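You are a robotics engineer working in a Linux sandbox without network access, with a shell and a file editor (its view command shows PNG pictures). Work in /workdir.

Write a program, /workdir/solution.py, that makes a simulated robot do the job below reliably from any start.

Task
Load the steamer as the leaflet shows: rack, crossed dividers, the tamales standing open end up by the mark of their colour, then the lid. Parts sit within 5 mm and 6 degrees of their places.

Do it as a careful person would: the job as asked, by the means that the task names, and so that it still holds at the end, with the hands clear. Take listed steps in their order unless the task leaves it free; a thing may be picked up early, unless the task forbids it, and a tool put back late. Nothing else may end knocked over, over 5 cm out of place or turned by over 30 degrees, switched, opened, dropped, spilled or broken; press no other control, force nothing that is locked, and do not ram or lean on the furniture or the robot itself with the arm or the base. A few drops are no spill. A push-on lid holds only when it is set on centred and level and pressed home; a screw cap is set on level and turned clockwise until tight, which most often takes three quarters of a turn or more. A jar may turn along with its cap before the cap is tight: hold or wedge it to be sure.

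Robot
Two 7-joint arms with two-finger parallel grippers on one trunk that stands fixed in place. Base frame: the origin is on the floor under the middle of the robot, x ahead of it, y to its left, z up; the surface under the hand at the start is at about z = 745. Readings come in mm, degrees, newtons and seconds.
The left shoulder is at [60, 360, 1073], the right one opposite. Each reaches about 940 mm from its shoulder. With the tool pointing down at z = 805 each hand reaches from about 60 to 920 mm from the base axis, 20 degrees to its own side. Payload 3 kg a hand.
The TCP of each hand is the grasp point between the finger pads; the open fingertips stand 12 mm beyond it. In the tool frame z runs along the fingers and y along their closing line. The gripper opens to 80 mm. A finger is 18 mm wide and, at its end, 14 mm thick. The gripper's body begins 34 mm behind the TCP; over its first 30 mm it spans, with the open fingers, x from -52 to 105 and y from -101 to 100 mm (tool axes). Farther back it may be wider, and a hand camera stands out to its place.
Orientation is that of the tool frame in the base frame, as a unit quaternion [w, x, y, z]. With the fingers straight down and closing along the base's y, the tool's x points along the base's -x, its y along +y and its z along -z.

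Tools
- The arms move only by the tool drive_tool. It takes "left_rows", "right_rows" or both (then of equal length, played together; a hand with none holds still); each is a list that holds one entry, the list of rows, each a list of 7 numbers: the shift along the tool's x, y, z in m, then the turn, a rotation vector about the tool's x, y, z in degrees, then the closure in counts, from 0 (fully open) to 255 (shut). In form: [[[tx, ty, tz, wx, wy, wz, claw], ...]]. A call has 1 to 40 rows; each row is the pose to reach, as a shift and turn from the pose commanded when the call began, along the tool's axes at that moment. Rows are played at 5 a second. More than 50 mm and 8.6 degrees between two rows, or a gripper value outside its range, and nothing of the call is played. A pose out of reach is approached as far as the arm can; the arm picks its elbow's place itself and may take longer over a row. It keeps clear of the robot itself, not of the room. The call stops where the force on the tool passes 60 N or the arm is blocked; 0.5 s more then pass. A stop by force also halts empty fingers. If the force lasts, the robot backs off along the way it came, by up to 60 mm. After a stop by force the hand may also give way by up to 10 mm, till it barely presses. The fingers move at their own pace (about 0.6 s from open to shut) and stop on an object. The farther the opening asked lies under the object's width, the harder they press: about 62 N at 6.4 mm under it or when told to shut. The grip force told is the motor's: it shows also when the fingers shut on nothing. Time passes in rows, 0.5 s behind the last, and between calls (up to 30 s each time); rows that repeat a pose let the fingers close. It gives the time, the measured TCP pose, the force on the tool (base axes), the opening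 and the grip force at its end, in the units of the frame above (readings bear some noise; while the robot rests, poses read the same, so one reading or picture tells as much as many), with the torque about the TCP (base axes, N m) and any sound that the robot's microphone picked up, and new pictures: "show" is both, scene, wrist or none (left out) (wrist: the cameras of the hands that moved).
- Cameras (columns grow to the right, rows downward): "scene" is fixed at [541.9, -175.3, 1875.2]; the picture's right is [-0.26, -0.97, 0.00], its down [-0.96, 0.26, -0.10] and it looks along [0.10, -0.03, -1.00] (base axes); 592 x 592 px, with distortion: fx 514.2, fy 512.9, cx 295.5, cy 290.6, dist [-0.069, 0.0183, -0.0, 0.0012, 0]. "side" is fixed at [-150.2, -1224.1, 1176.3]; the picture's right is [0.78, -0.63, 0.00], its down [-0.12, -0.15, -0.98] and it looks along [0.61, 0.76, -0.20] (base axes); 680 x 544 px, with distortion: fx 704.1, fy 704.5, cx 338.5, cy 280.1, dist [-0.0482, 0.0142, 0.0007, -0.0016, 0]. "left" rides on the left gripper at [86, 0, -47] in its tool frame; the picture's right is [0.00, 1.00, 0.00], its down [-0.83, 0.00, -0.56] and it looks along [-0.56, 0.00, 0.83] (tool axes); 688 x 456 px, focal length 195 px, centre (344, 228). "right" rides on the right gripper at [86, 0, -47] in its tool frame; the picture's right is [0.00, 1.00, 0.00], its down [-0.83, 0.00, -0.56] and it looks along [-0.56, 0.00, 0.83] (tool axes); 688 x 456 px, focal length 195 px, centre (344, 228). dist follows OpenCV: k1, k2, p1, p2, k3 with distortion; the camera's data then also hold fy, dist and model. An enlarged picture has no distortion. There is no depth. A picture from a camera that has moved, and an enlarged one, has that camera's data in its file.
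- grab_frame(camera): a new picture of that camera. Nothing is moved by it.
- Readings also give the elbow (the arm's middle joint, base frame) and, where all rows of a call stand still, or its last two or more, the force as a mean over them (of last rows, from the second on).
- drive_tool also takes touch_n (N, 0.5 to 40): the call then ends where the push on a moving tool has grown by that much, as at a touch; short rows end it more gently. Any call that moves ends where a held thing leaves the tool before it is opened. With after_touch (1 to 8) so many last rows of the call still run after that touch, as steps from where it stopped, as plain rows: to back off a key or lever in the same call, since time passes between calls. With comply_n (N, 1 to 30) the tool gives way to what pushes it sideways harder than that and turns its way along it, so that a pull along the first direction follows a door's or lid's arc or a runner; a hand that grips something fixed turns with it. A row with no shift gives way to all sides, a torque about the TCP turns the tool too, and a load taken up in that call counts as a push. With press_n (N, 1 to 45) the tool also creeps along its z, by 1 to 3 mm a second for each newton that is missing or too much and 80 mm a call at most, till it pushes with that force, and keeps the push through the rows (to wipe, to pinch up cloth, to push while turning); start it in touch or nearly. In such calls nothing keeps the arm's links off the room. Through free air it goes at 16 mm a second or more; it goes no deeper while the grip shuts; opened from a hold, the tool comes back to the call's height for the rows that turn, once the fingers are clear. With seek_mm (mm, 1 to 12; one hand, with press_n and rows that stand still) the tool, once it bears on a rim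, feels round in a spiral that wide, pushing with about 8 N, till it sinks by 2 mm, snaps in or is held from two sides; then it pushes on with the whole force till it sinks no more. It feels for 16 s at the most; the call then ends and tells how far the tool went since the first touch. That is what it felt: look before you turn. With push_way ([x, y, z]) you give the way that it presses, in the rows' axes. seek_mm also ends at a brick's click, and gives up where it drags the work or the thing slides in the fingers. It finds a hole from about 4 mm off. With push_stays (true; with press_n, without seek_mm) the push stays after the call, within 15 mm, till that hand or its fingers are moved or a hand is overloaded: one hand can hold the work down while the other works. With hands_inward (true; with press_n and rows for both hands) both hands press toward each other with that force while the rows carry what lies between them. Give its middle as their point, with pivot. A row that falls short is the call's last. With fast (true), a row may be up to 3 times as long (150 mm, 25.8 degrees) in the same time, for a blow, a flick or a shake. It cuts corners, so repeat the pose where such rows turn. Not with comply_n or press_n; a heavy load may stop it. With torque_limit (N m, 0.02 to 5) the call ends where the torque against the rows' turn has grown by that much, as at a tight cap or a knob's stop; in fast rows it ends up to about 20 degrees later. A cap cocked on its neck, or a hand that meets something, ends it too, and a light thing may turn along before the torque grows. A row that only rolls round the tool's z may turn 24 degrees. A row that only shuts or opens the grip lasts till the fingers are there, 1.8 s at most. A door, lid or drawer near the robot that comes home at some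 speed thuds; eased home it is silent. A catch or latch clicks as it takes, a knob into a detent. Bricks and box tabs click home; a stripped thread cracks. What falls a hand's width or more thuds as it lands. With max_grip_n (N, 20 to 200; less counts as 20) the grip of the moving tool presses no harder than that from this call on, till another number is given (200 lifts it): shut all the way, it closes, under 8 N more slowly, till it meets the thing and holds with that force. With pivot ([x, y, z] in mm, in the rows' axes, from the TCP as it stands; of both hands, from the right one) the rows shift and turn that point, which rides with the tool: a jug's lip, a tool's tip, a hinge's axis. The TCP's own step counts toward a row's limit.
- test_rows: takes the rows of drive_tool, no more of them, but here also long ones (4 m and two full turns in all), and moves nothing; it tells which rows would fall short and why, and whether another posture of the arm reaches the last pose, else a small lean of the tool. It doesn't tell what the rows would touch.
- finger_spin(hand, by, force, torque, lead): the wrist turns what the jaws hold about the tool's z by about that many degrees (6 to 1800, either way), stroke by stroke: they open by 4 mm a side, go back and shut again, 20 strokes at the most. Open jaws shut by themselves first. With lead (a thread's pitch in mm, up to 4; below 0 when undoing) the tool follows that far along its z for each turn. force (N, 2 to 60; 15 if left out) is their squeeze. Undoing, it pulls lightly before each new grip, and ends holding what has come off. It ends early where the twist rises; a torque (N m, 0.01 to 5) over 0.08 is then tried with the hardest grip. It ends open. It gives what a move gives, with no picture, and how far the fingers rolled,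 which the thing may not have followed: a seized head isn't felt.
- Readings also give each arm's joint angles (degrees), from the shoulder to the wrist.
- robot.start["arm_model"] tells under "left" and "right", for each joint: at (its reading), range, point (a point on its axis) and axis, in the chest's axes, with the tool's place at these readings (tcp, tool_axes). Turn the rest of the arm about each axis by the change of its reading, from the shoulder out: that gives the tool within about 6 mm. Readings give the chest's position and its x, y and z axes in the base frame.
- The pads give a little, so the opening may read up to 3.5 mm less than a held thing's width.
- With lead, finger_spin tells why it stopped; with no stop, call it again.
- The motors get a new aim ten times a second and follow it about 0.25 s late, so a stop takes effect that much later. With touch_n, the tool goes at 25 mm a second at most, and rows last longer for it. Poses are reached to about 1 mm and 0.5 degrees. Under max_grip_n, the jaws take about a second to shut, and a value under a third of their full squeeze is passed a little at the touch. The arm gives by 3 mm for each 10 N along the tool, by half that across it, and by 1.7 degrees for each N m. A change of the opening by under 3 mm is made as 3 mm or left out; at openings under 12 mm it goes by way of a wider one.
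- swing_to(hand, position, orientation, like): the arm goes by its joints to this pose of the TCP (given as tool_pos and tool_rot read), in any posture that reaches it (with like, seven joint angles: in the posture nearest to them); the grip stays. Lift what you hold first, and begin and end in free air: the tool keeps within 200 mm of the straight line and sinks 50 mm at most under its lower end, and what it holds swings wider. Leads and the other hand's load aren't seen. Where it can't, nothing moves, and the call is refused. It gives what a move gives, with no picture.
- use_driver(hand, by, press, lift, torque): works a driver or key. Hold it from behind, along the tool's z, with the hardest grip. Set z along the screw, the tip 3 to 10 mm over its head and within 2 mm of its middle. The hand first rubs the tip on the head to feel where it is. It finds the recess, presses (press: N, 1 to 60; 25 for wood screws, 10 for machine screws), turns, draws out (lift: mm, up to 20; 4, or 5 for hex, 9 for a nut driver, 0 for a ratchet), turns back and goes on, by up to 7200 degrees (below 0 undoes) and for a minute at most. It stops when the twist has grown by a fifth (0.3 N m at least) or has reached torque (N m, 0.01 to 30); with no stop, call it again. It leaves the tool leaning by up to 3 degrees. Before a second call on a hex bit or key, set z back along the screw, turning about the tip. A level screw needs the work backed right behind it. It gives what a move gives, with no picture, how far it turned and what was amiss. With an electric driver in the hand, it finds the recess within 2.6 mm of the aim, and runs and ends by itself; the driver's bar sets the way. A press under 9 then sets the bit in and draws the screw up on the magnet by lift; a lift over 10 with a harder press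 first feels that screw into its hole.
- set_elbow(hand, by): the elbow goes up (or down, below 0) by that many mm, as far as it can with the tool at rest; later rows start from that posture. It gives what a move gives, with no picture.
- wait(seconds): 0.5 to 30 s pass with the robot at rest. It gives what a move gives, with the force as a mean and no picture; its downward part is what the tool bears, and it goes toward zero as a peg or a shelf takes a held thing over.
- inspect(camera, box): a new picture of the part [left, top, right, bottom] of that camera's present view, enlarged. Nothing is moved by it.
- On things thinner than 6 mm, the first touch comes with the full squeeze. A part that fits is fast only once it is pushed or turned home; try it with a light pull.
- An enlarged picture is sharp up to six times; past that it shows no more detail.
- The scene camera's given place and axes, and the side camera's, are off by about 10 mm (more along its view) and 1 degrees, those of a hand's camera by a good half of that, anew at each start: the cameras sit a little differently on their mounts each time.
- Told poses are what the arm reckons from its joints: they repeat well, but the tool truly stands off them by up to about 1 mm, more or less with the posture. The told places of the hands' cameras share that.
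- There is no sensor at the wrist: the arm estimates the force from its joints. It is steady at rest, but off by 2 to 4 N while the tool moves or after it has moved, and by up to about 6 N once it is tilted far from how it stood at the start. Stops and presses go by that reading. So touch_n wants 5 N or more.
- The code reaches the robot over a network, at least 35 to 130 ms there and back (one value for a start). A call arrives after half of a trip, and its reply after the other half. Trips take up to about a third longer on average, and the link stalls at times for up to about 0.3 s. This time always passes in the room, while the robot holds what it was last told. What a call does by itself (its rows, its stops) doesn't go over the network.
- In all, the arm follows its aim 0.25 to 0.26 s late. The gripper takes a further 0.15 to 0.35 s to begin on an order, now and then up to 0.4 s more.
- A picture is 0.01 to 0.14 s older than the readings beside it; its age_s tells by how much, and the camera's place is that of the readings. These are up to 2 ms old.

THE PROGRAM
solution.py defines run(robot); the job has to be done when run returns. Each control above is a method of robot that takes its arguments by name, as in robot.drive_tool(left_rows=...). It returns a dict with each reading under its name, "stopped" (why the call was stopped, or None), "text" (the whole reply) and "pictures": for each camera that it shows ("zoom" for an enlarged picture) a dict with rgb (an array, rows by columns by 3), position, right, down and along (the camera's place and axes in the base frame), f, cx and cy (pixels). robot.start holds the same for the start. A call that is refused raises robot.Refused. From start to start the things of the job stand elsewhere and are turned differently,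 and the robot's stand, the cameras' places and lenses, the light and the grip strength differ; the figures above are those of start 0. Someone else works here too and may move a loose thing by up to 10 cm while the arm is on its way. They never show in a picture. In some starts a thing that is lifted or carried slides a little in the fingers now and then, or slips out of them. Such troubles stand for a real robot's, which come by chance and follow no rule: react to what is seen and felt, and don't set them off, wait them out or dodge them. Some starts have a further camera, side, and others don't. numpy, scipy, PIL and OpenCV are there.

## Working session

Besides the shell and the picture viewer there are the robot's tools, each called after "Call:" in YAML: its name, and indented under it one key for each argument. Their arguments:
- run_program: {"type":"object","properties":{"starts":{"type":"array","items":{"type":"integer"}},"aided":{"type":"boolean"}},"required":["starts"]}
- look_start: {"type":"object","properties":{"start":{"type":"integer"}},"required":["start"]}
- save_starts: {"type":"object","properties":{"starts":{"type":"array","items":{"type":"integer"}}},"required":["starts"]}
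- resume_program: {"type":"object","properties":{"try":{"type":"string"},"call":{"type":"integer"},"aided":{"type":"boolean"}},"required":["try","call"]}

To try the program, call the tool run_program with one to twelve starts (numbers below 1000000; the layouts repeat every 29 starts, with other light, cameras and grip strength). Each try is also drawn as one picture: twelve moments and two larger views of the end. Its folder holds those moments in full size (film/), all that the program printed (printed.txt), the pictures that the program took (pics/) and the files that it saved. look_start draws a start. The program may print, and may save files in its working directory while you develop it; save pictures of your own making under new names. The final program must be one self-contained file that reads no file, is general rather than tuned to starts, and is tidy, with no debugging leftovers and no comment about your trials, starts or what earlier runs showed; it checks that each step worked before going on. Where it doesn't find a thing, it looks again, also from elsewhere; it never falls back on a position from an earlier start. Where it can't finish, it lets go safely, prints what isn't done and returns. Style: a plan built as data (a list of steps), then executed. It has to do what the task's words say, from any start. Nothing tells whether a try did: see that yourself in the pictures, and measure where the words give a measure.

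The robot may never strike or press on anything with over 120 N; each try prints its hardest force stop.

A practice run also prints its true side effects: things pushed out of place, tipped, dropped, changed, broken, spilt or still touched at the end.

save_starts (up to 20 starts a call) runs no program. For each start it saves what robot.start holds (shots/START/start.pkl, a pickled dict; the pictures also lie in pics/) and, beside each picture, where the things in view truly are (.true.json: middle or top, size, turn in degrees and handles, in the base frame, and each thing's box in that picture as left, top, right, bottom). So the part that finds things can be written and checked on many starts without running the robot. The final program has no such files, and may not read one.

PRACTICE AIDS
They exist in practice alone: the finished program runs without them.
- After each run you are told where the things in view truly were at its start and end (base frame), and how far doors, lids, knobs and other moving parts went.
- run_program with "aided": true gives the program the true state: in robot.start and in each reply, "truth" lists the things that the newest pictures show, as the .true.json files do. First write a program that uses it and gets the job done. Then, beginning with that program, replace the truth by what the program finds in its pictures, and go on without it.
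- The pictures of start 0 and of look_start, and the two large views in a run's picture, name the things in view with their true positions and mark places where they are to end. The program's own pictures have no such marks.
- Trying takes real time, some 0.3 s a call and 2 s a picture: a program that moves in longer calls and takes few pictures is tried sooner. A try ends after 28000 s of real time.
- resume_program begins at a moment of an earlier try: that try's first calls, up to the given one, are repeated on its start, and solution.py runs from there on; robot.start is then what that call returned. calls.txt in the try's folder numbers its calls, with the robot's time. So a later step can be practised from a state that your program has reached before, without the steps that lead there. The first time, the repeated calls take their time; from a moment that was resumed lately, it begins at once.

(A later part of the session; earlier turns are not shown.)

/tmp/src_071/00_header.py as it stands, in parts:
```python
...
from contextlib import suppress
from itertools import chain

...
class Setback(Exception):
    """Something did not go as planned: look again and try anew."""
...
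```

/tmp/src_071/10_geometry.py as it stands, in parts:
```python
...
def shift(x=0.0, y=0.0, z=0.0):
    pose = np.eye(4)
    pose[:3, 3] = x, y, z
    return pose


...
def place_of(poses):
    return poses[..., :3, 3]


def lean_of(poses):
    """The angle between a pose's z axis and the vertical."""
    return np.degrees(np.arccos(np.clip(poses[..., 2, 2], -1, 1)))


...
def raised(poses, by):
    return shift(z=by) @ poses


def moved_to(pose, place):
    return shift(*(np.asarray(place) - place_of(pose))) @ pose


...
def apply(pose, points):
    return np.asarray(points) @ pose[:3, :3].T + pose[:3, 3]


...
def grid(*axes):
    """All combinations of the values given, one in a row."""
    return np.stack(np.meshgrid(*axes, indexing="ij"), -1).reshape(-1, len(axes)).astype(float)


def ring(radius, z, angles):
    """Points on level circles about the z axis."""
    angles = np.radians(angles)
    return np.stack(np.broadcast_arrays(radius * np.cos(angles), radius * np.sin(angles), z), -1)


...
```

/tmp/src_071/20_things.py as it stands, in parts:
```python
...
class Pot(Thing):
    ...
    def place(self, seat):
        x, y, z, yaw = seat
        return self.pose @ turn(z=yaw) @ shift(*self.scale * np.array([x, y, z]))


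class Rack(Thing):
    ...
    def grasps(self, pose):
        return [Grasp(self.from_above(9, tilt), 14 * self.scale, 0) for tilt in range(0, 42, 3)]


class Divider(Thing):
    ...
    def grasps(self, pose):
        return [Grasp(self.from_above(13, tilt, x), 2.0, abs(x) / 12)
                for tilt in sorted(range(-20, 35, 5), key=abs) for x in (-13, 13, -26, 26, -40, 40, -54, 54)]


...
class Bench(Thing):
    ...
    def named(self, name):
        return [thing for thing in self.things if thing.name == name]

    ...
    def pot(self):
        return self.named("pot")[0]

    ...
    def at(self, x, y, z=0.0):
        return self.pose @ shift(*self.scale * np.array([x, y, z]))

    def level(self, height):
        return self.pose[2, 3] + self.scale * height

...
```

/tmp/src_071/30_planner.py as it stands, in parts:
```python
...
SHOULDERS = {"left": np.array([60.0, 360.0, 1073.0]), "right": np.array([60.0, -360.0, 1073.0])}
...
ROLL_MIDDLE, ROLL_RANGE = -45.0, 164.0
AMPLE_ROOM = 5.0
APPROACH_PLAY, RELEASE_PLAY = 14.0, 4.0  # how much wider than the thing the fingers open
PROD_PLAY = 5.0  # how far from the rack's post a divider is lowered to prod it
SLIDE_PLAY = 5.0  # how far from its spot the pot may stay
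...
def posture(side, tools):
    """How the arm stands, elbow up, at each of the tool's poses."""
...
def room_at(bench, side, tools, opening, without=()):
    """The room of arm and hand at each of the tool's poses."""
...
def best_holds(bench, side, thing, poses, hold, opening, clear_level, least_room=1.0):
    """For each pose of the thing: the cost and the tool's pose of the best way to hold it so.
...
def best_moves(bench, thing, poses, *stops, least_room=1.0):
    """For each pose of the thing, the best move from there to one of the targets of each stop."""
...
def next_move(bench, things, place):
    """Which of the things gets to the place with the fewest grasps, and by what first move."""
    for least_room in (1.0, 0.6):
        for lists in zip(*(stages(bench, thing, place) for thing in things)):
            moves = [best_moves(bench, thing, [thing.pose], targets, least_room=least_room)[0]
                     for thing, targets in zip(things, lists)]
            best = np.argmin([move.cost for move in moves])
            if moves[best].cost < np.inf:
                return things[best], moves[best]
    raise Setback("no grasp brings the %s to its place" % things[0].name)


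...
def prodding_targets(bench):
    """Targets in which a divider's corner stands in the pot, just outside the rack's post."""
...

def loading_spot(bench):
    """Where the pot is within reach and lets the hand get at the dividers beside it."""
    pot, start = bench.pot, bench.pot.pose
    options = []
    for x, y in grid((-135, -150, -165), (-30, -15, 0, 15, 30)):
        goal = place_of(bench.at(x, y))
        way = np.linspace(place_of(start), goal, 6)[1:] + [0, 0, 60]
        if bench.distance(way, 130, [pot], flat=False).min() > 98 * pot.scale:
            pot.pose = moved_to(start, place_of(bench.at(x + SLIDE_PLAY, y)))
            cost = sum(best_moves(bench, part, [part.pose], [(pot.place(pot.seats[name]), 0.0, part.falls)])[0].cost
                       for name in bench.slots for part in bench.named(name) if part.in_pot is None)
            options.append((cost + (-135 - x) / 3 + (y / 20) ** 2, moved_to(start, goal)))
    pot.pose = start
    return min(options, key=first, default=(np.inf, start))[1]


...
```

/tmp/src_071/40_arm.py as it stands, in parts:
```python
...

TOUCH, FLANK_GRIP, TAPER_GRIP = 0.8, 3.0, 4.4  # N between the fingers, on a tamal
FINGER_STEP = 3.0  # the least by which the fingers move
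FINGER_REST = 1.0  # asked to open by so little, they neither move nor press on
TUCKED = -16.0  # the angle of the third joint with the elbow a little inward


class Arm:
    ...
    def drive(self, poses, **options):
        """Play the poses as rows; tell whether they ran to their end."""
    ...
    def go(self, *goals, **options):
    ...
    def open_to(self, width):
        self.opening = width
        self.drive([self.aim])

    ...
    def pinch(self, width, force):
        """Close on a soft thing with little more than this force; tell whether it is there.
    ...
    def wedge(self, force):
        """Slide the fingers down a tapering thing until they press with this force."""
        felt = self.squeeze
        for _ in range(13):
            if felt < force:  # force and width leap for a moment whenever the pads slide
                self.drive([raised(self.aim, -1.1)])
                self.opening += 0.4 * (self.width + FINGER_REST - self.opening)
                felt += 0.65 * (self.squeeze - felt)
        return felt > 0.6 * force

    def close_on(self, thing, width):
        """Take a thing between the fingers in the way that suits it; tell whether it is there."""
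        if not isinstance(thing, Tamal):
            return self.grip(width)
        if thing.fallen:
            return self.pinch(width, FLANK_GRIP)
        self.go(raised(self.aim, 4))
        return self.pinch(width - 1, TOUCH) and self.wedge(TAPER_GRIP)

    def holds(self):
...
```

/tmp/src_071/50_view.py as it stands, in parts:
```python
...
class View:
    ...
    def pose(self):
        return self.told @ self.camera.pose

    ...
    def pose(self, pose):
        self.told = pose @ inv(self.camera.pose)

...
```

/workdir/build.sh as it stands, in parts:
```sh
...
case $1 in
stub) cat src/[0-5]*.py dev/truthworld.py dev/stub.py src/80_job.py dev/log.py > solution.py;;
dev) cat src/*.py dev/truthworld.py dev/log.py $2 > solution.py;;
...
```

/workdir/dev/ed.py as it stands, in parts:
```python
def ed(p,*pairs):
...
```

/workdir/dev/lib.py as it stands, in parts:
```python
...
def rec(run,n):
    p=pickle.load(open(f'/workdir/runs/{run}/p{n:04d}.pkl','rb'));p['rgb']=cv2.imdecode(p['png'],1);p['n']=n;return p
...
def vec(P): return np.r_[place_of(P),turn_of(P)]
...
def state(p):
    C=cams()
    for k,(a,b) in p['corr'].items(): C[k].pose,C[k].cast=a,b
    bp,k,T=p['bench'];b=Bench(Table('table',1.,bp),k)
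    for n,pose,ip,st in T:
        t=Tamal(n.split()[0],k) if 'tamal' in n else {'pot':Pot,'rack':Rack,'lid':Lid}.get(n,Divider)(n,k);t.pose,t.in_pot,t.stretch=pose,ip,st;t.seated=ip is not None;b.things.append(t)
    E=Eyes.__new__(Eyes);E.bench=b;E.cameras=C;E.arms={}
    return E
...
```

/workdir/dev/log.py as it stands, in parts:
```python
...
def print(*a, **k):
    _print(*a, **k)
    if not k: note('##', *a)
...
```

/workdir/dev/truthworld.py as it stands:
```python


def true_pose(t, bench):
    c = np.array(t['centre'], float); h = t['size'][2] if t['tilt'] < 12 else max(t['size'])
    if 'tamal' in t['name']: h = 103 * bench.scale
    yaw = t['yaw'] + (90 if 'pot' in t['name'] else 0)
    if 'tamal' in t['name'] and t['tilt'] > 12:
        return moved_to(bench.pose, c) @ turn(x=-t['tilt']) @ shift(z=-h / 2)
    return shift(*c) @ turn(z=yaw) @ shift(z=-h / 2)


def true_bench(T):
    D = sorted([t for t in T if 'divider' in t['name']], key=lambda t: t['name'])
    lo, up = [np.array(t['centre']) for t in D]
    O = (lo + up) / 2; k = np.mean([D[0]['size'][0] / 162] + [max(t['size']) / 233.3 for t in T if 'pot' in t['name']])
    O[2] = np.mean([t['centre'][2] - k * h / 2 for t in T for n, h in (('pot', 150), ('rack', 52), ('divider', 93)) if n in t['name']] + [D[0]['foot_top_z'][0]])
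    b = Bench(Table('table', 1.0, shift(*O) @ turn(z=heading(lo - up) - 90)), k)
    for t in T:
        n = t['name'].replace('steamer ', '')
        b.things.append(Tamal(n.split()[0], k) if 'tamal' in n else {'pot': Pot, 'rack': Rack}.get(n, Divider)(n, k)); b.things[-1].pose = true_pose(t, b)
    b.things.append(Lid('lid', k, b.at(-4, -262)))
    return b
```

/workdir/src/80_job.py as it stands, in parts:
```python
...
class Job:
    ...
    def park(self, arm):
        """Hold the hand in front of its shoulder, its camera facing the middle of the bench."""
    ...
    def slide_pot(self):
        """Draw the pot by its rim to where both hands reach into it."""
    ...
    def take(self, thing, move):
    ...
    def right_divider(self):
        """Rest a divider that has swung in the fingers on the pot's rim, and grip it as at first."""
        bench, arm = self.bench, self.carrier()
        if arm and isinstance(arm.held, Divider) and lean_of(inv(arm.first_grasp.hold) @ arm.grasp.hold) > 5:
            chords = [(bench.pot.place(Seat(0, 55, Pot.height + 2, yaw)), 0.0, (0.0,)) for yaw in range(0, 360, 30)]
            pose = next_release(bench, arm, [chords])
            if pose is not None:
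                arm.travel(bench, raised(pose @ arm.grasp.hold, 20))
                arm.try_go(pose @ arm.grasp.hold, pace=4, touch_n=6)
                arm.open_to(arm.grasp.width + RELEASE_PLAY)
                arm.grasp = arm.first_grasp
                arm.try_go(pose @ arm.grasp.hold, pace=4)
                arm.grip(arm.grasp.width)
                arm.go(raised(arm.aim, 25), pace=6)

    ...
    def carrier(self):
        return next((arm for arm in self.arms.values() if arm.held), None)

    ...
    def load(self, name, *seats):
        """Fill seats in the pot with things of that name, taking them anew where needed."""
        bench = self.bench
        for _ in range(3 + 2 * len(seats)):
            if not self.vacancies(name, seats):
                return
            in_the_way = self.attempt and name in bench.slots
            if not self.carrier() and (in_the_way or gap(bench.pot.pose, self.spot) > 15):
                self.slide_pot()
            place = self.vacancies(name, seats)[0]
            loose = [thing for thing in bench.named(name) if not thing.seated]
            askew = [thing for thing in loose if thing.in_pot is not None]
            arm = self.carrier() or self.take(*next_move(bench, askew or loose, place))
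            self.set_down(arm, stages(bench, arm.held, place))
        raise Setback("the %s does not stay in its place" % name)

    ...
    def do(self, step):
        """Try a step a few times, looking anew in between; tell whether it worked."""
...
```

Call:
run_program:
  starts: [4101,276]
  aided: true

```text
start 4101: the program ran to its end; ended at 295 s after 287 calls; force stops 0; side effects: none; picture: runs/079_start4101/film.png
truly, at the start (base frame, mm): steamer pot middle [762.0, 10.0, 839.0], turned -87.0 degrees; steamer rack middle [823.0, 278.0, 789.0], turned -87.0 degrees; lower divider middle [826.0, 152.0, 810.0], turned 3.0 degrees; upper divider middle [843.0, -121.0, 810.0], turned 3.0 degrees; green tamal middle [659.0, -395.0, 805.0], turned 70.0 degrees; green tamal middle [646.0, -180.0, 814.0], turned -87.0 degrees; green tamal middle [687.0, 258.0, 814.0], turned -87.0 degrees; red tamal middle [717.0, -245.0, 814.0], turned -87.0 degrees; red tamal middle [691.0, 188.0, 814.0], turned -87.0 degrees; red tamal middle [616.0, 323.0, 814.0], turned -87.0 degrees; pink tamal middle [713.0, -176.0, 814.0], turned -87.0 degrees; pink tamal middle [655.0, 397.0, 805.0], turned -160.0 degrees; pink tamal middle [620.0, 254.0, 814.0], turned -87.0 degrees; yellow tamal middle [721.0, -314.0, 814.0], turned -87.0 degrees; yellow tamal middle [650.0, -249.0, 814.0], turned -87.0 degrees; yellow tamal middle [624.0, 184.0, 814.0], turned -87.0 degrees
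truly, at the end (base frame, mm): steamer pot middle [763.0, 10.0, 839.0], turned -87.0 degrees; steamer rack middle [823.0, 278.0, 789.0], turned -87.0 degrees; lower divider middle [826.0, 152.0, 810.0], turned 3.0 degrees; upper divider middle [843.0, -121.0, 810.0], turned 3.0 degrees; green tamal middle [659.0, -395.0, 805.0], turned 70.0 degrees; green tamal middle [644.0, -180.0, 814.0], turned -86.0 degrees; green tamal middle [685.0, 257.0, 814.0], turned -87.0 degrees; red tamal middle [716.0, -245.0, 814.0], turned -85.0 degrees; red tamal middle [690.0, 188.0, 814.0], turned -86.0 degrees; red tamal middle [614.0, 323.0, 814.0], turned -88.0 degrees; pink tamal middle [711.0, -176.0, 814.0], turned -85.0 degrees; pink tamal middle [655.0, 397.0, 805.0], turned -160.0 degrees; pink tamal middle [619.0, 253.0, 814.0], turned -86.0 degrees; yellow tamal middle [720.0, -314.0, 814.0], turned -88.0 degrees; yellow tamal middle [649.0, -250.0, 814.0], turned -83.0 degrees; yellow tamal middle [622.0, 184.0, 814.0], turned -87.0 degrees
green1 19/3 33/6 32/3 48/11 34/6 37/6 73/17 58/11 > 5.6 1.1 a2.2
green1 15/3 23/3 37/8 49/11 32/8 3/36 > 0.1 3.6 a2.4
red0 13/0 19/0 25/3 46/8 33/5 64/14 33/8 39/8 64/14 > 6.3 1.1 a2.4
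red0 22/3 33/3 30/6 55/11 32/6 52/11 46/8 > 3.8 0.6 a2.2
pink0 14/0 19/3 21/3 49/11 60/14 > 3.4 0.6 a1.9
pink0 30/3 25/3 19/3 37/6 33/6 30/6 42/6 55/14 > 4.6 1.1 a2.2
yellow0 22/0 26/3 51/9 37/6 30/6 77/17 58/12 > 6.1 1.2 a2.2
yellow0 23/0 25/3 34/6 39/8 32/6 41/6 43/8 45/8 > 5.5 0.8 a2.2
yellow1 17/3 23/6 24/6 24/6 32/6 42/8 40/11 53/14 > 4.3 1.1 a2.4
yellow1 29/3 18/0 27/3 55/11 41/6 52/9 > 3.4 0.6 a2.2
green2 15/0 35/6 40/8 32/6 71/14 44/8 44/6 41/8 58/11 > 5.1 1.1 a2.2
green2 15/3 30/5 36/8 24/3 0/33 > 0.0 3.3 a1.9
red1 34/3 38/3 31/0 58/8 37/3 72/17 50/8 > 5.3 0.8 a1.9
red1 23/3 26/5 28/5 1/33 > 0.4 3.3 a2.1
red2 30/3 29/0 44/8 37/3 66/11 38/5 42/5 50/8 > 5.2 0.8 a2.1
red2 24/5 16/3 29/5 50/11 34/8 68/17 43/8 46/8 > 4.3 0.8 a2.4
pink2 18/0 49/9 34/3 67/14 41/6 42/6 46/9 > 4.7 0.9 a2.2
pink2 37/6 22/0 53/8 48/11 > 3.4 0.6 a1.6
yellow2 25/3 27/3 50/8 33/3 60/11 41/6 49/8 > 5.0 0.8 a2.2
yellow2 28/3 39/5 39/8 29/3 0/33 > 0.1 3.3 a1.9

start 276: the program ran to its end; ended at 318 s after 284 calls; force stops 0; side effects: none; picture: runs/079_start276/film.png
truly, at the start (base frame, mm): steamer pot middle [795.0, -178.0, 841.0], turned -93.0 degrees; steamer rack middle [888.0, 85.0, 791.0], turned -93.0 degrees; lower divider middle [876.0, -43.0, 812.0], turned -3.0 degrees; upper divider middle [860.0, -318.0, 812.0], turned -3.0 degrees; green tamal middle [675.0, -525.0, 817.0], turned -91.0 degrees; green tamal middle [656.0, -355.0, 817.0], turned -93.0 degrees; green tamal middle [748.0, 80.0, 817.0], turned -93.0 degrees; red tamal middle [720.0, -429.0, 817.0], turned -93.0 degrees; red tamal middle [744.0, 10.0, 817.0], turned -93.0 degrees; red tamal middle [684.0, 154.0, 817.0], turned -93.0 degrees; pink tamal middle [724.0, -359.0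, 817.0], turned -93.0 degrees; pink tamal middle [758.0, 224.0, 807.0], turned 82.0 degrees; pink tamal middle [680.0, 84.0, 817.0], turned -93.0 degrees; yellow tamal middle [716.0, -499.0, 817.0], turned -93.0 degrees; yellow tamal middle [652.0, -425.0, 817.0], turned -93.0 degrees; yellow tamal middle [676.0, 14.0, 817.0], turned -93.0 degrees
truly, at the end (base frame, mm): steamer pot middle [795.0, -178.0, 841.0], turned -93.0 degrees; steamer rack middle [888.0, 85.0, 791.0], turned -93.0 degrees; lower divider middle [876.0, -43.0, 812.0], turned -3.0 degrees; upper divider middle [860.0, -318.0, 812.0], turned -3.0 degrees; green tamal middle [672.0, -525.0, 817.0], turned -90.0 degrees; green tamal middle [654.0, -355.0, 817.0], turned -94.0 degrees; green tamal middle [747.0, 80.0, 817.0], turned -94.0 degrees; red tamal middle [718.0, -429.0, 817.0], turned -95.0 degrees; red tamal middle [743.0, 10.0, 817.0], turned -94.0 degrees; red tamal middle [682.0, 154.0, 817.0], turned -94.0 degrees; pink tamal middle [722.0, -359.0, 817.0], turned -93.0 degrees; pink tamal middle [758.0, 224.0, 807.0], turned 82.0 degrees; pink tamal middle [678.0, 84.0, 817.0], turned -93.0 degrees; yellow tamal middle [715.0, -499.0, 817.0], turned -92.0 degrees; yellow tamal middle [652.0, -425.0, 817.0], turned -93.0 degrees; yellow tamal middle [675.0, 14.0, 817.0], turned -93.0 degrees
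green0 14/0 21/2 38/4 40/4 0/31 > 0.0 3.1 a2.1
green0 35/2 31/2 34/4 45/6 1/31 > 0.2 3.1 a2.0
green1 44/6 31/4 5/33 1/33 > 0.1 3.3 a2.0
green1 31/6 32/6 1/34 > 0.0 3.4 a2.2
red0 25/2 44/4 66/8 > 2.7 0.2 a1.8
red0 24/6 18/4 53/10 37/6 34/6 59/13 58/13 > 4.1 0.8 a2.2
pink0 26/4 45/8 1/34 > 0.0 3.4 a2.1
pink0 47/6 35/2 56/8 42/4 36/4 59/8 54/6 > 5.3 0.6 a2.0
yellow0 40/4 16/0 26/2 45/4 45/6 > 2.9 0.2 a1.8
yellow0 22/2 21/2 38/4 31/6 39/6 29/4 49/8 40/6 45/8 > 4.3 0.6 a2.2
green2 18/2 52/6 59/8 > 2.6 0.2 a1.8
green2 33/4 16/2 43/8 17/2 28/6 39/6 52/10 > 4.2 0.6 a2.2
red1 20/-2 1/27 > 0.0 2.7 a1.4
red1 24/2 41/4 31/2 43/4 51/6 > 3.7 0.4 a1.8
red2 22/2 24/2 23/4 51/11 20/2 29/4 67/13 42/6 40/6 71/15 > 4.9 0.8 a2.2
red2 33/6 41/6 0/33 > 0.0 3.3 a2.2
pink2 11/0 63/8 47/6 > 3.4 0.4 a1.6
pink2 26/2 67/8 34/2 69/10 35/4 67/8 46/4 > 4.9 0.4 a2.0
yellow2 27/4 36/6 0/31 > 0.1 3.1 a2.1
yellow2 22/4 48/6 7/33 2/33 > 0.0 3.3 a2.2
```

```bash
cd /workdir; cat > /tmp/e.py <<'E'
import sys; sys.path.insert(0,'dev')
from ed import ed
ed('src/40_arm.py',
'''TOUCH, FLANK_GRIP, TAPER_GRIP = 0.8, 3.0, 4.4  # N between the fingers, on a tamal
''','''TOUCH, FLANK_GRIP = 0.8, 3.0  # N between the fingers, on a tamal
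TAPER_GRIPS = (4.4, 4.1, 3.7, 3.2)  # the same near its open end, lighter each time that it fails
''',
'''FINGER_REST = 1.0  # asked to open by so little, they neither move nor press on
''','''FINGER_REST = 1.0  # asked to open by so little, they neither move nor press on
FINGER_SLACK = 1.6  # the most by which they can be asked to open and still stay
''',
'''        """Slide the fingers down a tapering thing until they press with this force."""
        felt = self.squeeze
        for _ in range(13):
            if felt < force:  # force and width leap for a moment whenever the pads slide
                self.drive([raised(self.aim, -1.1)])
                self.opening += 0.4 * (self.width + FINGER_REST - self.opening)
                felt += 0.65 * (self.squeeze - felt)
        return felt > 0.6 * force
''','''        """Slide the fingers down a tapering thing until they press with this force; tell whether they do.

        Pads that stick and slip throw the fingers apart for a moment, and fingers thrown past the
        opening asked shut hard. So that opening is kept wide, though they may then let go instead.
        """
        width, squeeze = self.width, self.squeeze
        for _ in range(13):
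            if self.squeeze < 0.4 or min(squeeze + 0.6, self.squeeze) > force:
                break
            self.opening = min(width, self.width) + FINGER_SLACK
            width, squeeze = self.width, self.squeeze
            self.drive([raised(self.aim, -1.1)])
        self.drive([raised(self.aim, self.pose[2, 3] - self.aim[2, 3])] * 3)
        self.opening = self.width + FINGER_REST
        return self.squeeze > 0.7 * force
''',
'''        self.go(raised(self.aim, 4))
        return self.pinch(width - 1, TOUCH) and self.wedge(TAPER_GRIP)
''','''        top = raised(self.aim, 4)
        for force in TAPER_GRIPS:
            self.go(top)
            if not self.pinch(width - 1, TOUCH):
                return False
            if self.wedge(force):
                return True
            self.open_to(width + 7)
        return False
''')
E
python3 /tmp/e.py; cat dev/prod_all.py; cat dev/layouts.py; dev/lg.sh 075_start4104 | tail -22 | cut -c1-170
```

```text
from lib import *
import layouts
def one(s):
    b=true_bench(layouts.load(s));k=b.scale;t0=time.time();pot=b.pot
    pot.pose=loading_spot(b);(rack,),(d,)=b.named('rack'),b.named('lower divider');out=[]
    for a in range(0,360,45):
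        rack.pose=shift(*ring(7,0,a+s))@pot.place(pot.seats['rack'])
        m,=best_moves(b,d,[d.pose],prodding_targets(b),[(pot.place(pot.seats[d.name]),0.,d.falls)])
        if m.cost==np.inf: out.append('FAIL');continue
        c,tool=best_release(b,m.side,d,prodding_targets(b),m.grasp)
        out.append('%s%.0f/%.0fx%.0f c%.0f'%(m.side[0],180-lean_of(m.pick),180-lean_of(tool),m.grasp.hold[0,3],m.cost))
    return f'{s} {time.time()-t0:.0f}s '+' | '.join(out)
if __name__=='__main__':
    from multiprocessing import Pool
    for r in Pool(2).imap(one,[int(a) for a in sys.argv[1:]] or range(29)): print(r,flush=True)
import json,glob,numpy as np,pickle
def load(s):
    seen={}
    for f in sorted(glob.glob(f'shots/{s}/pics/*.true.json')):
        d=json.load(open(f)); d=d if isinstance(d,list) else d.get('things',d.get('truth'))
        for t in d: seen[(t['name'],tuple(t.get('centre',t.get('middle',[0]))))]=t
    return list(seen.values())
def frame(T):
    D=sorted([t for t in T if 'divider' in t['name']],key=lambda t:t['name'])
    lo,up=[np.array(t['centre']) for t in D]
    O=(lo+up)/2;O[2]=D[0]['foot_top_z'][0];v=(lo-up);k=np.linalg.norm(v)/265.4;v/=np.linalg.norm(v);u=np.cross(v,[0,0,1]);return O,np.stack([u,v,[0,0,1]],1),k
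if __name__=='__main__':
  for s in range(29):
    T=load(s)
    try:O,B,k=frame(T)
    except Exception as e: print(s,'?',len(T));continue
    out=[]
    for t in T:
        p=(np.array(t['centre'])-O)@B/k
        if 'tamal' in t['name']:
            if min(np.hypot(p[0]-x,abs(p[1])-y) for x in(-130,-197) for y in (177,244,311))>12: out.append(f"{t['name'][0]}({p[0]:.0f},{p[1]:.0f},t{t['tilt']})")
        elif 'divider' not in t['name']: out.append(f"{t['name'][8:]}({p[0]:.0f},{p[1]:.0f})")
    print(s,O.round(),round(np.degrees(np.arctan2(B[1,0],B[0,0]))),round(k,3),len(T),*out)
194 0.37 0.37 m yellow [0. -0.4 2.1] 0.1/0
195 0.65 0.62 m rack [0.1 -0.4 0.6] 0.3/0 inpot [2.7 0.7 30.5]
 ## put in the lower: no grasp brings the divider to the rack
220 0.62 0.62 m pot [0.3 -0. 1.1] 0.0/0 yaw -0.3
220 0.59 0.59 m lid ?
220 0.41 0.42 m lower [0.7 0.7 2.1] 2.2/2 yaw -0.1
220 0.43 0.43 m upper [1.2 0. 1.4] 0.8/2 yaw 0.4
220 0.46 0.46 m green [-0.1 -0.1 2.3] 0.2/0
220 0.40 0.40 m red [0.1 0.3 2.4] 0.1/0
220 0.41 0.41 m pink [0.1 0.7 2.3] 0.2/0
220 0.42 0.42 m yellow [0.7 0.1 1.9] 0.1/0
220 0.47 0.47 m green [1. -0.5 1.9] 0.1/0
220 0.40 0.40 m red [0. 0.2 2.1] 0.1/0
220 0.38 0.37 m pink [-0.7 -0.1 2.1] 0.2/0
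220 0.39 0.39 m yellow [0.3 -0.5 1.9] 0.1/0
220 0.47 0.47 m green [0.5 0.3 2.3] 0.2/0
220 0.41 0.41 m red [0.2 0.2 2.] 0.1/0
220 0.38 0.38 m pink [0.2 -0.2 2.4] 0.1/0
220 0.34 0.34 m yellow [0.3 -0.5 2.2] 0.1/0
221 0.64 0.63 m rack [0.1 -0.4 0.4] 0.3/0 inpot [2.8 0.7 30.3]
 ## put in the lower: no grasp brings the divider to the rack
 ## Not done: put in the lower; cross it with the upper divider; stand each green by its mark; stand each red tamal by its mark; stand each pink tamal by its mark; stand 
```

```bash
cd /workdir; sed -n '/^class Thing/,/^class Pot/p' src/20_things.py; sed -n '/^class Rack/,/^class Lid/p' src/20_things.py | grep -v "^$"
```

```text
class Thing:
    height = radius = 0.0
    solids = ()
    spins = np.arange(0, 360, 10)  # turns about its axis that leave it the same
    stretches = (np.eye(3),)       # ways in which it may be out of round
    slip = (8, 0, 6, 0, 10, 0)     # by what shifts and turns of the tool it may give in the fingers
    sway = (8, 8, 4, 3, 3, 3)      # and by what it may come to rest off the place where it is let go
    doubt = (0.5, 0.5, 0.5, 0.2, 0.2, 0.2)  # and by what any measured pose may be off
    roughness = 0.4                # how far its true edges stray from those given here
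    least_edges = 16               # with fewer in sight it counts as hidden
    least_likeness = 0.25          # in pictures: below this it is not there,
    sure_likeness = 0.35           # above this it is,
    likeness_in_pot = 0.25         # or above this, where the pot hides much of it
    falls = (0.0,)                 # heights over its place at which it may be let go
    fall_cost = 0.0                # for each mm
    pace = 7                       # mm a row at which it is lowered
    feelers = ((0, 0, 0),)         # shifts and turns with which it is tried, where it sticks
    tolerance = (5, 6)             # how far off its place it should sit at most, and by what angle,
    utmost = (5, 6)                # and how far it may, where it cannot be set any better

    def __init__(self, name, scale, pose=None):
        self.name, self.pose, self.scale = name, pose, scale
        self.in_pot = None         # its pose in the pot's frame, while it is there
        self.seated = False        # whether it has been seen in its place
        self.stretch = np.eye(3)

    def play(self):
        """By what shifts and turns it is sought round the pose at which it is expected."""
        return 10, 10, 0, 0, 0, 0

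    def distance(self, points):
        own = apply(inv(self.pose), points) / self.scale
        return self.scale * np.min([solid(own) for solid in self.solids], axis=0)

    @property
    def extent(self):
        """No part of it is farther from its middle."""
        return self.scale * (self.radius + self.height / 2)

    @property
    def frame(self):
        """Its axes, at its middle."""
        return moved_to(self.pose, self.middle(self.pose))

    def middle(self, poses):
        return place_of(poses) + poses[..., :3, 2] * self.scale * self.height / 2

    def lowest(self, poses):
        """The height of its lowest point."""
        return poses[..., 2, 3] - self.scale * self.radius * np.sin(np.radians(lean_of(poses)))

    def way_out(self):
        """The shift by which it is first lifted."""
        return 35 * UP

    def clashes(self, poses, others):
        """At which of the poses it would be where another thing already is."""
        return np.zeros(len(poses), bool)

    def hull(self, margin=0.0):
        """Points round the thing's foot and top."""
        heights = [[-margin], [self.scale * self.height + margin]]
        rims = ring(self.scale * self.radius + margin, heights, range(0, 360, 30))
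        return apply(self.pose, rims).reshape(-1, 3)

    def is_at(self, place, leniently=False):
        most = self.utmost if leniently else self.tolerance
        off = inv(place) @ self.pose
        angle = lean_of(off) if len(self.spins) > 2 else min(norm(turn_of(off @ turn(z=by))) for by in self.spins)
        return norm(self.middle(self.pose) - self.middle(place)) < most[0] and angle < most[1]

    def is_under(self, pose):
        return norm((place_of(pose) - place_of(self.pose))[:2]) < self.scale * self.radius

    def from_above(self, depth, tilt, x=0.0):
        """The hold whose pads cover the top of the thing to this depth."""
        pinch = tool_pose((x, 0, self.scale * self.height - depth / 2), 0, tilt)
        return pinch @ shift(z=depth / 2 * np.cos(np.radians(tilt)) - FINGERTIP)


class Hand(Thing):
    """The robot's own hand, in the tool's frame. Its edges are those of the black pads."""
    radius = 170.0

    def __init__(self, pose, width):
        super().__init__("hand", 1.0, pose)
        self.half = width / 2
        self.solids = [box((-24, 24), (-103, 103), (-130, -34))]
        for side in (np.array([1, 1]), np.array([-1, -1])):
            self.solids += [box((-10, 10), sorted(side * np.add(ys, self.half)), zs)
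                            for ys, zs in (((0, 15), (-8, 12)), ((3, 26), (-34, -8)))]

    def hull(self, margin=0.0):
        return apply(self.pose, grid((-1, 1), (-1, 1), (-1, 1)) * np.add((9, self.half + 14, 12), margin))

    def edges(self, eye):
        front, back, root, tip, x = self.half + 1, self.half + 9.3, -7.2, 7.75, 9.0
        pad = np.concatenate([
            edges_of(*stretch((x, back, root), (x, back, tip - 1), 12), (0, -1, 0), DARKER),
            edges_of(*stretch((x, back - 0.6, root), (-x, back - 0.6, root), 12), (0, -1, 0), DARKER),
            edges_of(*stretch((x, front, tip), (x, back - 1, tip), 8), (0, 0, -1), DARKER),
            edges_of(*stretch((-x, front, root), (-x, back - 1, root), 8), (1, 0, 0), DARKER)])
        return np.concatenate([pad, pad * [1, -1, 1]])


class Pot(Thing):
class Rack(Thing):
    height, radius = 52.0, 75.0
    solids = (cylinder(75, (0, 26)), cylinder(7.5, (0, 52)))
    sway, tolerance, utmost = (8, 8, 4, 3, 3, 0), (11, 4), (11, 6)  # it is centred afterwards
    falls, fall_cost = np.arange(54, 92, 1.5), 1.0  # the hand is wider than the pot
    def edges(self, eye):
        return np.concatenate([disc(75.15, 27.5, 48), tube(*stretch(30 * UP, 52 * UP, 6), 7.3, eye, DARKER)])
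    def grasps(self, pose):
        return [Grasp(self.from_above(9, tilt), 14 * self.scale, 0) for tilt in range(0, 42, 3)]
class Divider(Thing):
    """It stands along x."""
    height, radius = 93.0, 81.0
    solids = (box((-81, 81), (-1.2, 1.2), (0, 93)),)
    spins, slip, sway = (0, 180), (20, 0, 16, 0, 20, 0), (0, 8, 4, 3, 3, 3)
    least_likeness, sure_likeness, likeness_in_pot = 0.15, 0.27, 0.15
    falls, fall_cost = (1.0, 3.0, 5.0, 8.0, 12.0, 16.0, 22.0), 0.2
    pace, feelers = 3, ((0, 0, 0), (0, 1, 0), (0, -1, 0), (0, 0, 0.8), (0, 0, -0.8), (1.2, 0, 0), (-1.2, 0, 0))
    def play(self):
        return 6, 4, 0, 3, 0, 2
    def edges(self, eye):
        lines = [((81, 0, 93), (8, 0, 93), 9), ((81, 0, 0), (81, 0, 93), 9)]
        half = np.concatenate([stretch(*line)[0] for line in lines])
        along = np.repeat([stretch(*line)[1] for line in lines], 9, axis=0)
        return np.concatenate([tube(half * [side, 1, 1], along, 1.1, eye) for side in (-1, 1)]
                              + [edges_of(*stretch((-81, 0, 0), (81, 0, 0), 16), UP)])
    def grasps(self, pose):
        return [Grasp(self.from_above(13, tilt, x), 2.0, abs(x) / 12)
                for tilt in sorted(range(-20, 35, 5), key=abs) for x in (-13, 13, -26, 26, -40, 40, -54, 54)]
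class Lid(Thing):
```

```bash
cd /workdir; cat > dev/pr2.py <<'E'
from lib import *
E=state(rec('075_start4104',221));b=E.bench;pot=b.pot;(rack,),(d,),(u,)=b.named('rack'),b.named('lower divider'),b.named('upper divider')
def show(m): return 'FAIL' if m.cost==np.inf else '%s%.0fx%.0f c%.0f'%(m.side[0],180-lean_of(m.pick),m.grasp.hold[0,3],m.cost)
on=[(pot.place(pot.seats[d.name]),0.,d.falls)]
print(apply(inv(b.pose),place_of(pot.pose)),'seat',show(best_moves(b,d,[d.pose],on)[0]))
for side in SHOULDERS:
    print(side,[(round(float(g.hold[0,3])),round(180-lean_of(p[0])),round(float(c[0]))) for g in d.grasps(d.pose) for c,p in [best_holds(b,side,d,d.pose[None],g.hold,16,b.level(113),.6)] if c[0]<99])
for a in range(0,360,45):
    rack.pose=shift(*ring(6,0,a))@pot.place(pot.seats['rack']);t0=time.time()
    T=prodding_targets(b)
    print(a,show(best_moves(b,d,[d.pose],T,on)[0]),'| .6',show(best_moves(b,d,[d.pose],T,on,least_room=.6)[0]),'| no onward',show(best_moves(b,d,[d.pose],T)[0]),'| upper',show(best_moves(b,u,[u.pose],T)[0]),'%.0fs'%(time.time()-t0))
E
cd dev; timeout 300 python3 pr2.py
```

```text
[-139.96  -15.07   -0.47] seat FAIL
left []
right [(-28, 20, 7), (28, 20, 7)]
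0 FAIL | .6 r20x28 c15 | no onward FAIL | upper r5x13 c6 1s
45 FAIL | .6 r20x-28 c15 | no onward FAIL | upper r5x13 c9 1s
90 FAIL | .6 r20x-28 c18 | no onward FAIL | upper r5x-13 c11 1s
135 FAIL | .6 r20x28 c16 | no onward FAIL | upper r5x13 c9 1s
180 FAIL | .6 r20x-28 c15 | no onward FAIL | upper r5x13 c6 1s
225 FAIL | .6 r20x-28 c15 | no onward FAIL | upper r5x13 c8 1s
270 FAIL | .6 r20x-28 c18 | no onward FAIL | upper r10x-14 c16 1s
315 FAIL | .6 r20x28 c16 | no onward FAIL | upper r5x13 c9 1s
```

```bash
cd /workdir; cat > dev/pr3.py <<'E'
from lib import *
ns=[int(f[-8:-4]) for f in sorted(glob.glob('/workdir/runs/075_start4104/p*.pkl')) if f[-8:-4].isdigit()]
n0=next(n for n in ns if 'approach' in rec('075_start4104',n)['stack'])
for n in (n0,221):
    E=state(rec('075_start4104',n));b=E.bench;pot=b.pot;(rack,),(d,),(u,)=b.named('rack'),b.named('lower divider'),b.named('upper divider')
    def show(m): return 'FAIL' if m.cost==np.inf else '%s%.0fx%.0f c%.0f room %.2f arm %.2f'%(m.side[0],180-lean_of(m.pick),m.grasp.hold[0,3],m.cost,room_at(b,m.side,m.pick[None],16,[d])[0],posture(m.side,raised(m.pick,113)[None]).room[0])
    print(n,'divider',vec(d.pose),'spot',apply(inv(b.pose),place_of(loading_spot(b))));start=pot.pose
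    for x,y in grid((-130,-145,-160),(-30,-15,0,15,30)):
        pot.pose=moved_to(start,place_of(b.at(x,y)));on=[(pot.place(pot.seats[d.name]),0.,d.falls)]
        print('  ',x,y,show(best_moves(b,d,[d.pose],on)[0]),'|',show(best_moves(b,d,[d.pose],on,least_room=.6)[0]))
E
cd dev; timeout 300 python3 pr3.py
```

```text
36 divider [876.34 -43.79 765.    -2.     0.06  -3.05] spot [-140.3   -15.59    0.  ]
   -130.0 -30.0 r25x16 c10 room 1.44 arm 1.45 | r25x16 c10 room 1.44 arm 1.45
   -130.0 -15.0 r30x16 c12 room 1.38 arm 3.02 | r30x16 c12 room 1.38 arm 3.02
   -130.0 0.0 FAIL | FAIL
   -130.0 15.0 FAIL | FAIL
   -130.0 30.0 FAIL | FAIL
   -145.0 -30.0 r25x29 c8 room 2.61 arm 2.85 | r25x29 c8 room 2.61 arm 2.85
   -145.0 -15.0 r25x16 c10 room 1.44 arm 1.45 | r25x16 c10 room 1.44 arm 1.45
   -145.0 0.0 r20x-28 c12 room 1.18 arm 1.11 | r20x-28 c12 room 1.18 arm 1.11
   -145.0 15.0 FAIL | FAIL
   -145.0 30.0 FAIL | FAIL
   -160.0 -30.0 r25x29 c8 room 2.84 arm 2.85 | r25x29 c8 room 2.84 arm 2.85
   -160.0 -15.0 r25x29 c8 room 2.84 arm 2.85 | r25x29 c8 room 2.84 arm 2.85
   -160.0 0.0 r30x16 c9 room 2.68 arm 3.02 | r30x16 c9 room 2.68 arm 3.02
   -160.0 15.0 FAIL | r15x-41 c21 room 1.25 arm 0.76
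   -160.0 30.0 FAIL | FAIL
221 divider [876.63 -44.18 765.83  -2.19   0.05  -3.11] spot [-139.96  -15.07   -0.47]
   -130.0 -30.0 r25x16 c10 room 1.39 arm 1.38 | r25x16 c10 room 1.39 arm 1.38
   -130.0 -15.0 r30x16 c11 room 1.45 arm 2.95 | r30x16 c11 room 1.45 arm 2.95
   -130.0 0.0 FAIL | FAIL
   -130.0 15.0 FAIL | FAIL
   -130.0 30.0 FAIL | FAIL
   -145.0 -30.0 r25x29 c8 room 2.70 arm 2.78 | r25x29 c8 room 2.70 arm 2.78
   -145.0 -15.0 r25x16 c10 room 1.39 arm 1.38 | r25x16 c10 room 1.39 arm 1.38
   -145.0 0.0 FAIL | r20x-28 c13 room 1.12 arm 1.04
   -145.0 15.0 FAIL | r25x16 c18 room 0.73 arm 1.38
   -145.0 30.0 FAIL | FAIL
   -160.0 -30.0 r25x29 c8 room 2.79 arm 2.78 | r25x29 c8 room 2.79 arm 2.78
   -160.0 -15.0 r25x29 c8 room 2.79 arm 2.78 | r25x29 c8 room 2.79 arm 2.78
   -160.0 0.0 r30x16 c10 room 2.08 arm 2.95 | r30x16 c10 room 2.08 arm 2.95
   -160.0 15.0 FAIL | r25x16 c14 room 0.90 arm 1.38
   -160.0 30.0 FAIL | r25x16 c19 room 0.70 arm 1.38
```

```bash
cd /workdir; cat > /tmp/e.py <<'E'
import sys; sys.path.insert(0,'dev')
from ed import ed
ed('src/20_things.py',
'''                for tilt in sorted(range(-20, 35, 5), key=abs) for x in (-13, 13, -26, 26, -40, 40, -54, 54)]
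''','''                for tilt in sorted(np.r_[-20:15:5, 15:36:2.5], key=abs) for x in (-13, 13, -26, 26, -40, 40, -54, 54)]
''')
ed('src/30_planner.py',
'''AMPLE_ROOM = 5.0
''','''AMPLE_ROOM, LEAST_ROOMS = 5.0, (1.0, 0.6)  # the last where there is no other way
''',
'''    for least_room in (1.0, 0.6):
''','''    for least_room in LEAST_ROOMS:
''',
'''def loading_spot(bench):
''','''def prodding_move(bench, divider, place):
    """The move that takes a divider so that it can prod the rack and then go to its place."""
    for least_room in LEAST_ROOMS:
        move, = best_moves(bench, divider, [divider.pose], prodding_targets(bench),
                           [(place, 0.0, divider.falls)], least_room=least_room)
        if move.cost < np.inf:
            return move
    raise Setback("no grasp brings the divider to the rack")


def loading_spot(bench):
''',
'''            pot.pose = moved_to(start, place_of(bench.at(x + SLIDE_PLAY, y)))
            cost = sum(best_moves(bench, part, [part.pose], [(pot.place(pot.seats[name]), 0.0, part.falls)])[0].cost
                       for name in bench.slots for part in bench.named(name) if part.in_pot is None)
            options.append((cost + (-135 - x) / 3 + (y / 20) ** 2, moved_to(start, goal)))
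''','''            cost = (-135 - x) / 3 + (y / 20) ** 2
            for short, part in product((0, SLIDE_PLAY), dividers):
                pot.pose = moved_to(start, place_of(bench.at(x + short, y)))
                move, = best_moves(bench, part, [part.pose], [(pot.place(pot.seats[part.name]), 0.0, part.falls)])
                cost += min(move.cost, 100) / 2
            options.append((cost, moved_to(start, goal)))
''',
'''    pot, start = bench.pot, bench.pot.pose
    options = []
''','''    pot, start, options = bench.pot, bench.pot.pose, []
    dividers = [part for name in bench.slots for part in bench.named(name) if part.in_pot is None]
''')
ed('src/80_job.py',
'''        bench, arm = self.bench, self.carrier()
        if not arm:
            onward = [(bench.pot.place(seat), 0.0, divider.falls)]
            move, = best_moves(bench, divider, [divider.pose], prodding_targets(bench), onward)
            if move.cost == np.inf:
                raise Setback("no grasp brings the divider to the rack")
            arm = self.take(divider, move)
        self.park(arm)
''','''        bench = self.bench
        if self.attempt and not self.carrier():
            self.slide_pot()
        arm = self.carrier() or self.take(divider, prodding_move(bench, divider, bench.pot.place(seat)))
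        self.park(arm)
''')
ed('src/00_header.py','from itertools import chain','from itertools import chain, product')
E
python3 /tmp/e.py; cat src/00_header.py; python3 dev/layouts.py | cut -c1-150; sed -n '/^class Pot/,/^class Rack/p' src/20_things.py | grep -v "^$" | head -40; sed -n '/^class Bench/,$p' src/20_things.py | grep -v "^$"
```

```text
"""Load the tamal steamer: rack, crossed dividers, twelve tamales and the lid.

The plan is a list of steps (PLAN). Each step looks at its thing, chooses
an arm and a grasp that keep clear of everything else, carries the thing, and
looks again to see that it sits where it should.
"""
from collections import namedtuple
from contextlib import suppress
from itertools import chain, product

import cv2
import numpy as np
from numpy.linalg import inv, norm
from scipy.optimize import least_squares
from scipy.spatial.transform import Rotation


class Setback(Exception):
    """Something did not go as planned: look again and try anew."""


def first(entry):
    return entry[0]
0 [ 832. -266.  755.] -3 1.0 16 pot(-38,16) rack(2,232) g(-158,-396,t0) g(-239,-181,t0)
1 [ 860. -200.  756.] -5 1.006 16 pot(-117,-13) rack(5,256) g(-166,-339,t0) p(-131,409,t53) y(-110,-395,t0)
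2 [ 828. -101.  755.] 1 1.033 16 pot(-58,-4) rack(5,256) g(-155,-361,t0) p(-144,346,t0)
3 [817. -88. 763.] -1 1.029 16 pot(-94,6) rack(5,255) p(-96,386,t0) y(-103,-344,t0)
4 [ 838. -128.  763.] -6 0.997 16 pot(-89,-23) rack(5,254) g(-165,-397,t0) p(-110,391,t0) y(-70,-398,t0)
5 [ 866. -184.  762.] -6 1.011 16 pot(-70,-2) rack(4,255) g(-191,-359,t0) p(-77,391,t0)
6 [831. -81. 757.] -3 1.057 16 pot(-132,10) rack(4,255) p(-51,357,t0)
7 [848. -39. 748.] 0 1.078 16 pot(-70,0) rack(5,254) g(-166,-335,t0) p(-128,347,t0) y(-79,-358,t0)
8 [ 834. -106.  762.] 3 1.045 16 pot(-70,-2) rack(5,255) p(-131,355,t0) y(-157,-337,t0)
9 [ 806. -270.  754.] -5 1.044 16 pot(-25,-9) rack(4,255) g(-169,-343,t0) p(-55,351,t0)
10 [838. -81. 762.] -3 1.056 16 pot(-70,-1) rack(5,255) g(-169,-356,t0) p(-89,396,t35) y(-96,-386,t0)
11 [ 812. -138.  760.] -3 1.026 16 pot(-71,-1) rack(-4,262) g(-151,-358,t0) p(-143,348,t0) y(-28,-385,t0)
12 [834.  16. 762.] 4 1.031 16 pot(-71,-1) rack(5,255) g(-195,-387,t0) p(-151,380,t0)
13 [ 848. -200.  750.] -1 0.995 16 pot(-70,-1) rack(5,255) g(-184,-363,t0) p(-108,391,t0)
14 [ 864. -204.  764.] -4 1.05 16 pot(-53,10) rack(4,256) g(-168,-389,t0)
15 [ 868. -180.  763.] -3 1.038 16 pot(-70,-2) rack(4,256) g(-166,-342,t0) p(-128,383,t0)
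16 [ 846. -172.  755.] -1 1.025 16 pot(-68,13) rack(4,256) g(-196,-398,t0) p(-56,403,t48) y(-135,-359,t0)
17 [ 826. -172.  751.] -1 1.059 16 pot(-70,-1) rack(5,256) p(-38,345,t0) y(-131,-353,t0)
18 [854. -65. 764.] 5 1.066 16 pot(-105,-2) rack(4,256) g(-151,-386,t0) p(-100,394,t31) y(-42,-358,t0)
19 [818.  -9. 761.] 6 1.008 16 pot(-70,-2) rack(4,255) g(-238,-184,t0) p(-113,351,t0) y(-128,-364,t0)
20 [817. -83. 750.] 5 0.991 16 pot(-70,-2) rack(4,255) p(-116,393,t0)
21 [ 822. -180.  754.] -1 0.991 16 pot(-70,-2) rack(5,255) r(-238,306,t0)
22 [ 820. -281.  758.] -3 1.012 16 pot(-70,-1) rack(5,256) g(-179,-400,t0) g(-238,-192,t0) p(-126,356,t0) y(-123,-359,t0)
23 [ 811. -161.  751.] -4 1.035 16 pot(0,13) rack(5,255) g(-187,-362,t0) p(-82,381,t0)
24 [ 835. -108.  761.] 1 0.999 16 pot(-70,-1) rack(5,256) g(-115,-399,t0) p(-59,409,t66)
25 [ 832. -108.  753.] -4 1.046 16 pot(-70,-1) rack(5,256) g(-171,-350,t0) y(-61,-383,t0)
26 [836. -30. 747.] 3 0.992 16 pot(-71,-2) rack(5,257) y(-136,-390,t0)
27 [ 856. -194.  746.] -5 1.07 16 pot(-70,-2) rack(4,255) g(-186,-354,t0) p(-85,354,t0)
28 [ 804. -144.  746.] -7 1.005 16 pot(-69,-2) rack(5,255) g(-165,-393,t0) p(-58,407,t61) y(-87,-402,t0)
class Pot(Thing):
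    """Its handles lie along x."""
    height, radius = 150.0, 85.5
    solids = (cylinder(85.5, (0, 150), bore=82),
              box((82, 118), (-29, 29), (0, 116)), box((-118, -82), (-29, 29), (0, 116)))
    marks = {"green": -45, "red": 45, "pink": 135, "yellow": 225}
    mark_shades = {"green": (0, -1, 0.5), "red": (0, 1, 0.3), "pink": (0.2, 1, -0.2), "yellow": (0.2, 0.2, 1)}
    sway, doubt, least_edges = (10, 10, 0, 0, 0, 6), (0.5, 0.5, 0.5, 0, 0, 0.2), 50
    shelf = 29.5                   # the height of the rack's plate in it
    seats = {"rack": Seat(0, 0, 3.5, 0), "lower divider": Seat(0, 0, shelf, 90),
             "upper divider": Seat(0, 0, shelf, 0), "lid": Seat(0, 0, 143, 0)}
    quarter = ((20.5, 60.5), (60.5, 20.5), (25.8, 25.8))  # where tamales stand between two dividers
    def play(self):
        return 10, 10, 0, 0, 0, 6
    def edges(self, eye):
        rim = tube(*circle(84.55, 150.25, range(0, 360, 8)), 2.33, eye, LIGHTER)
        rim[norm(rim[:, 0, :2], axis=1) > 84.55, 3] = UNLIKE
        parts = [rim]
        for colour, middle in self.marks.items():
            ends, span = middle + np.array([-20.1, 20.1]), middle + np.linspace(-14, 14, 5)
            for radius, foot, outward in ((81.9, 131, -1), (85.5, 125.2, 1)):
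                sides = ring(radius, np.linspace(foot + 2, 142, 5)[:, None], ends)
                mark = [edges_of(sides, UP, ring(1, 0, ends + [90, -90]), self.mark_shades[colour]),
                        edges_of(*circle(radius, foot, span), UP, self.mark_shades[colour])]
                parts.append(facing(np.concatenate(mark), eye, outward))
        return np.concatenate(parts)
    def place(self, seat):
        x, y, z, yaw = seat
        return self.pose @ turn(z=yaw) @ shift(*self.scale * np.array([x, y, z]))
class Rack(Thing):
class Bench(Thing):
    """The board with all that stands on it. Its frame lies between the dividers' stands, x ahead."""
    radius = 400.0
    board = ((-220.8, 88.5), (-366.5, 364), (-9.5, 0))
    cups = grid((-197, -130), (-311, -244, -177, 177, 244, 311), (0,))
    slots = {"lower divider": 132.7, "upper divider": -132.7}
    stands = grid((-55, 55), list(slots.values()), (0,))
    def __init__(self, table, scale):
        super().__init__("board", scale, table.pose)
        self.table, self.things = table, []
    def hull(self, margin=0.0):
        return self.table.hull(margin)
    def edges(self, eye):
        return border(grid(*self.board[:2], [0])[[0, 1, 3, 2, 0]], 24)
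    def named(self, name):
        return [thing for thing in self.things if thing.name == name]
    @property
    def pot(self):
        return self.named("pot")[0]
    def note(self, thing):
        """Take in a thing's new pose: what is in the pot goes with the pot."""
        if thing.in_pot is not None:
            thing.in_pot = inv(self.pot.pose) @ thing.pose
        for other in self.things:
            if other.in_pot is not None:
                other.pose = self.pot.pose @ other.in_pot
    def let_fall(self, thing):
        """Expect a thing that has left the fingers right under where it was."""
        pot, level = self.pot, self.ground(place_of(thing.pose))[2]
        if pot.is_under(thing.pose):
            level = self.level(Pot.seats[thing.name].z if thing.name in Pot.seats else Pot.shelf)
        thing.pose = raised(thing.pose, level - thing.lowest(thing.pose))
        thing.in_pot = inv(pot.pose) @ thing.pose if pot.is_under(thing.pose) else None
    def at(self, x, y, z=0.0):
        return self.pose @ shift(*self.scale * np.array([x, y, z]))
    def level(self, height):
        return self.pose[2, 3] + self.scale * height
    def ground(self, places):
        """The points on the board or the table right under these places."""
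        own = apply(inv(self.pose), places) * [1, 1, 0]
        own[..., 2] = np.where(box(*self.board)(own / self.scale) > 0, Table.top[2][1], 0)
        return apply(self.pose, own)
    def distance(self, points, near, without=(), flat=True):
        """How far points are from all solids (flat: board and table too); exact up to `near`."""
        own = apply(inv(self.pose), points)
        found = self.table.distance(points)
        if flat:
            found = np.minimum(found, box(*Table.top)(apply(inv(self.table.pose), points)))
        low = own[:, 2] < 35 + near
        on_board = own[low] / self.scale
        cup, stand = cylinder(23, (0, 22)), box((-12, 12), (-10, 10), (0, 32))
        fixtures = [cup(on_board - at) for at in self.cups]
        fixtures += [stand(on_board - at) for at in self.stands]
        fixtures += [box(*self.board)(on_board)] if flat else []
        found[low] = np.minimum(found[low], self.scale * np.min(fixtures, axis=0))
        for thing in self.things:
            if thing not in without:
                close = norm(points - thing.middle(thing.pose), axis=-1) < thing.extent + near
                found[close] = np.minimum(found[close], thing.distance(points[close]))
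        return found
```

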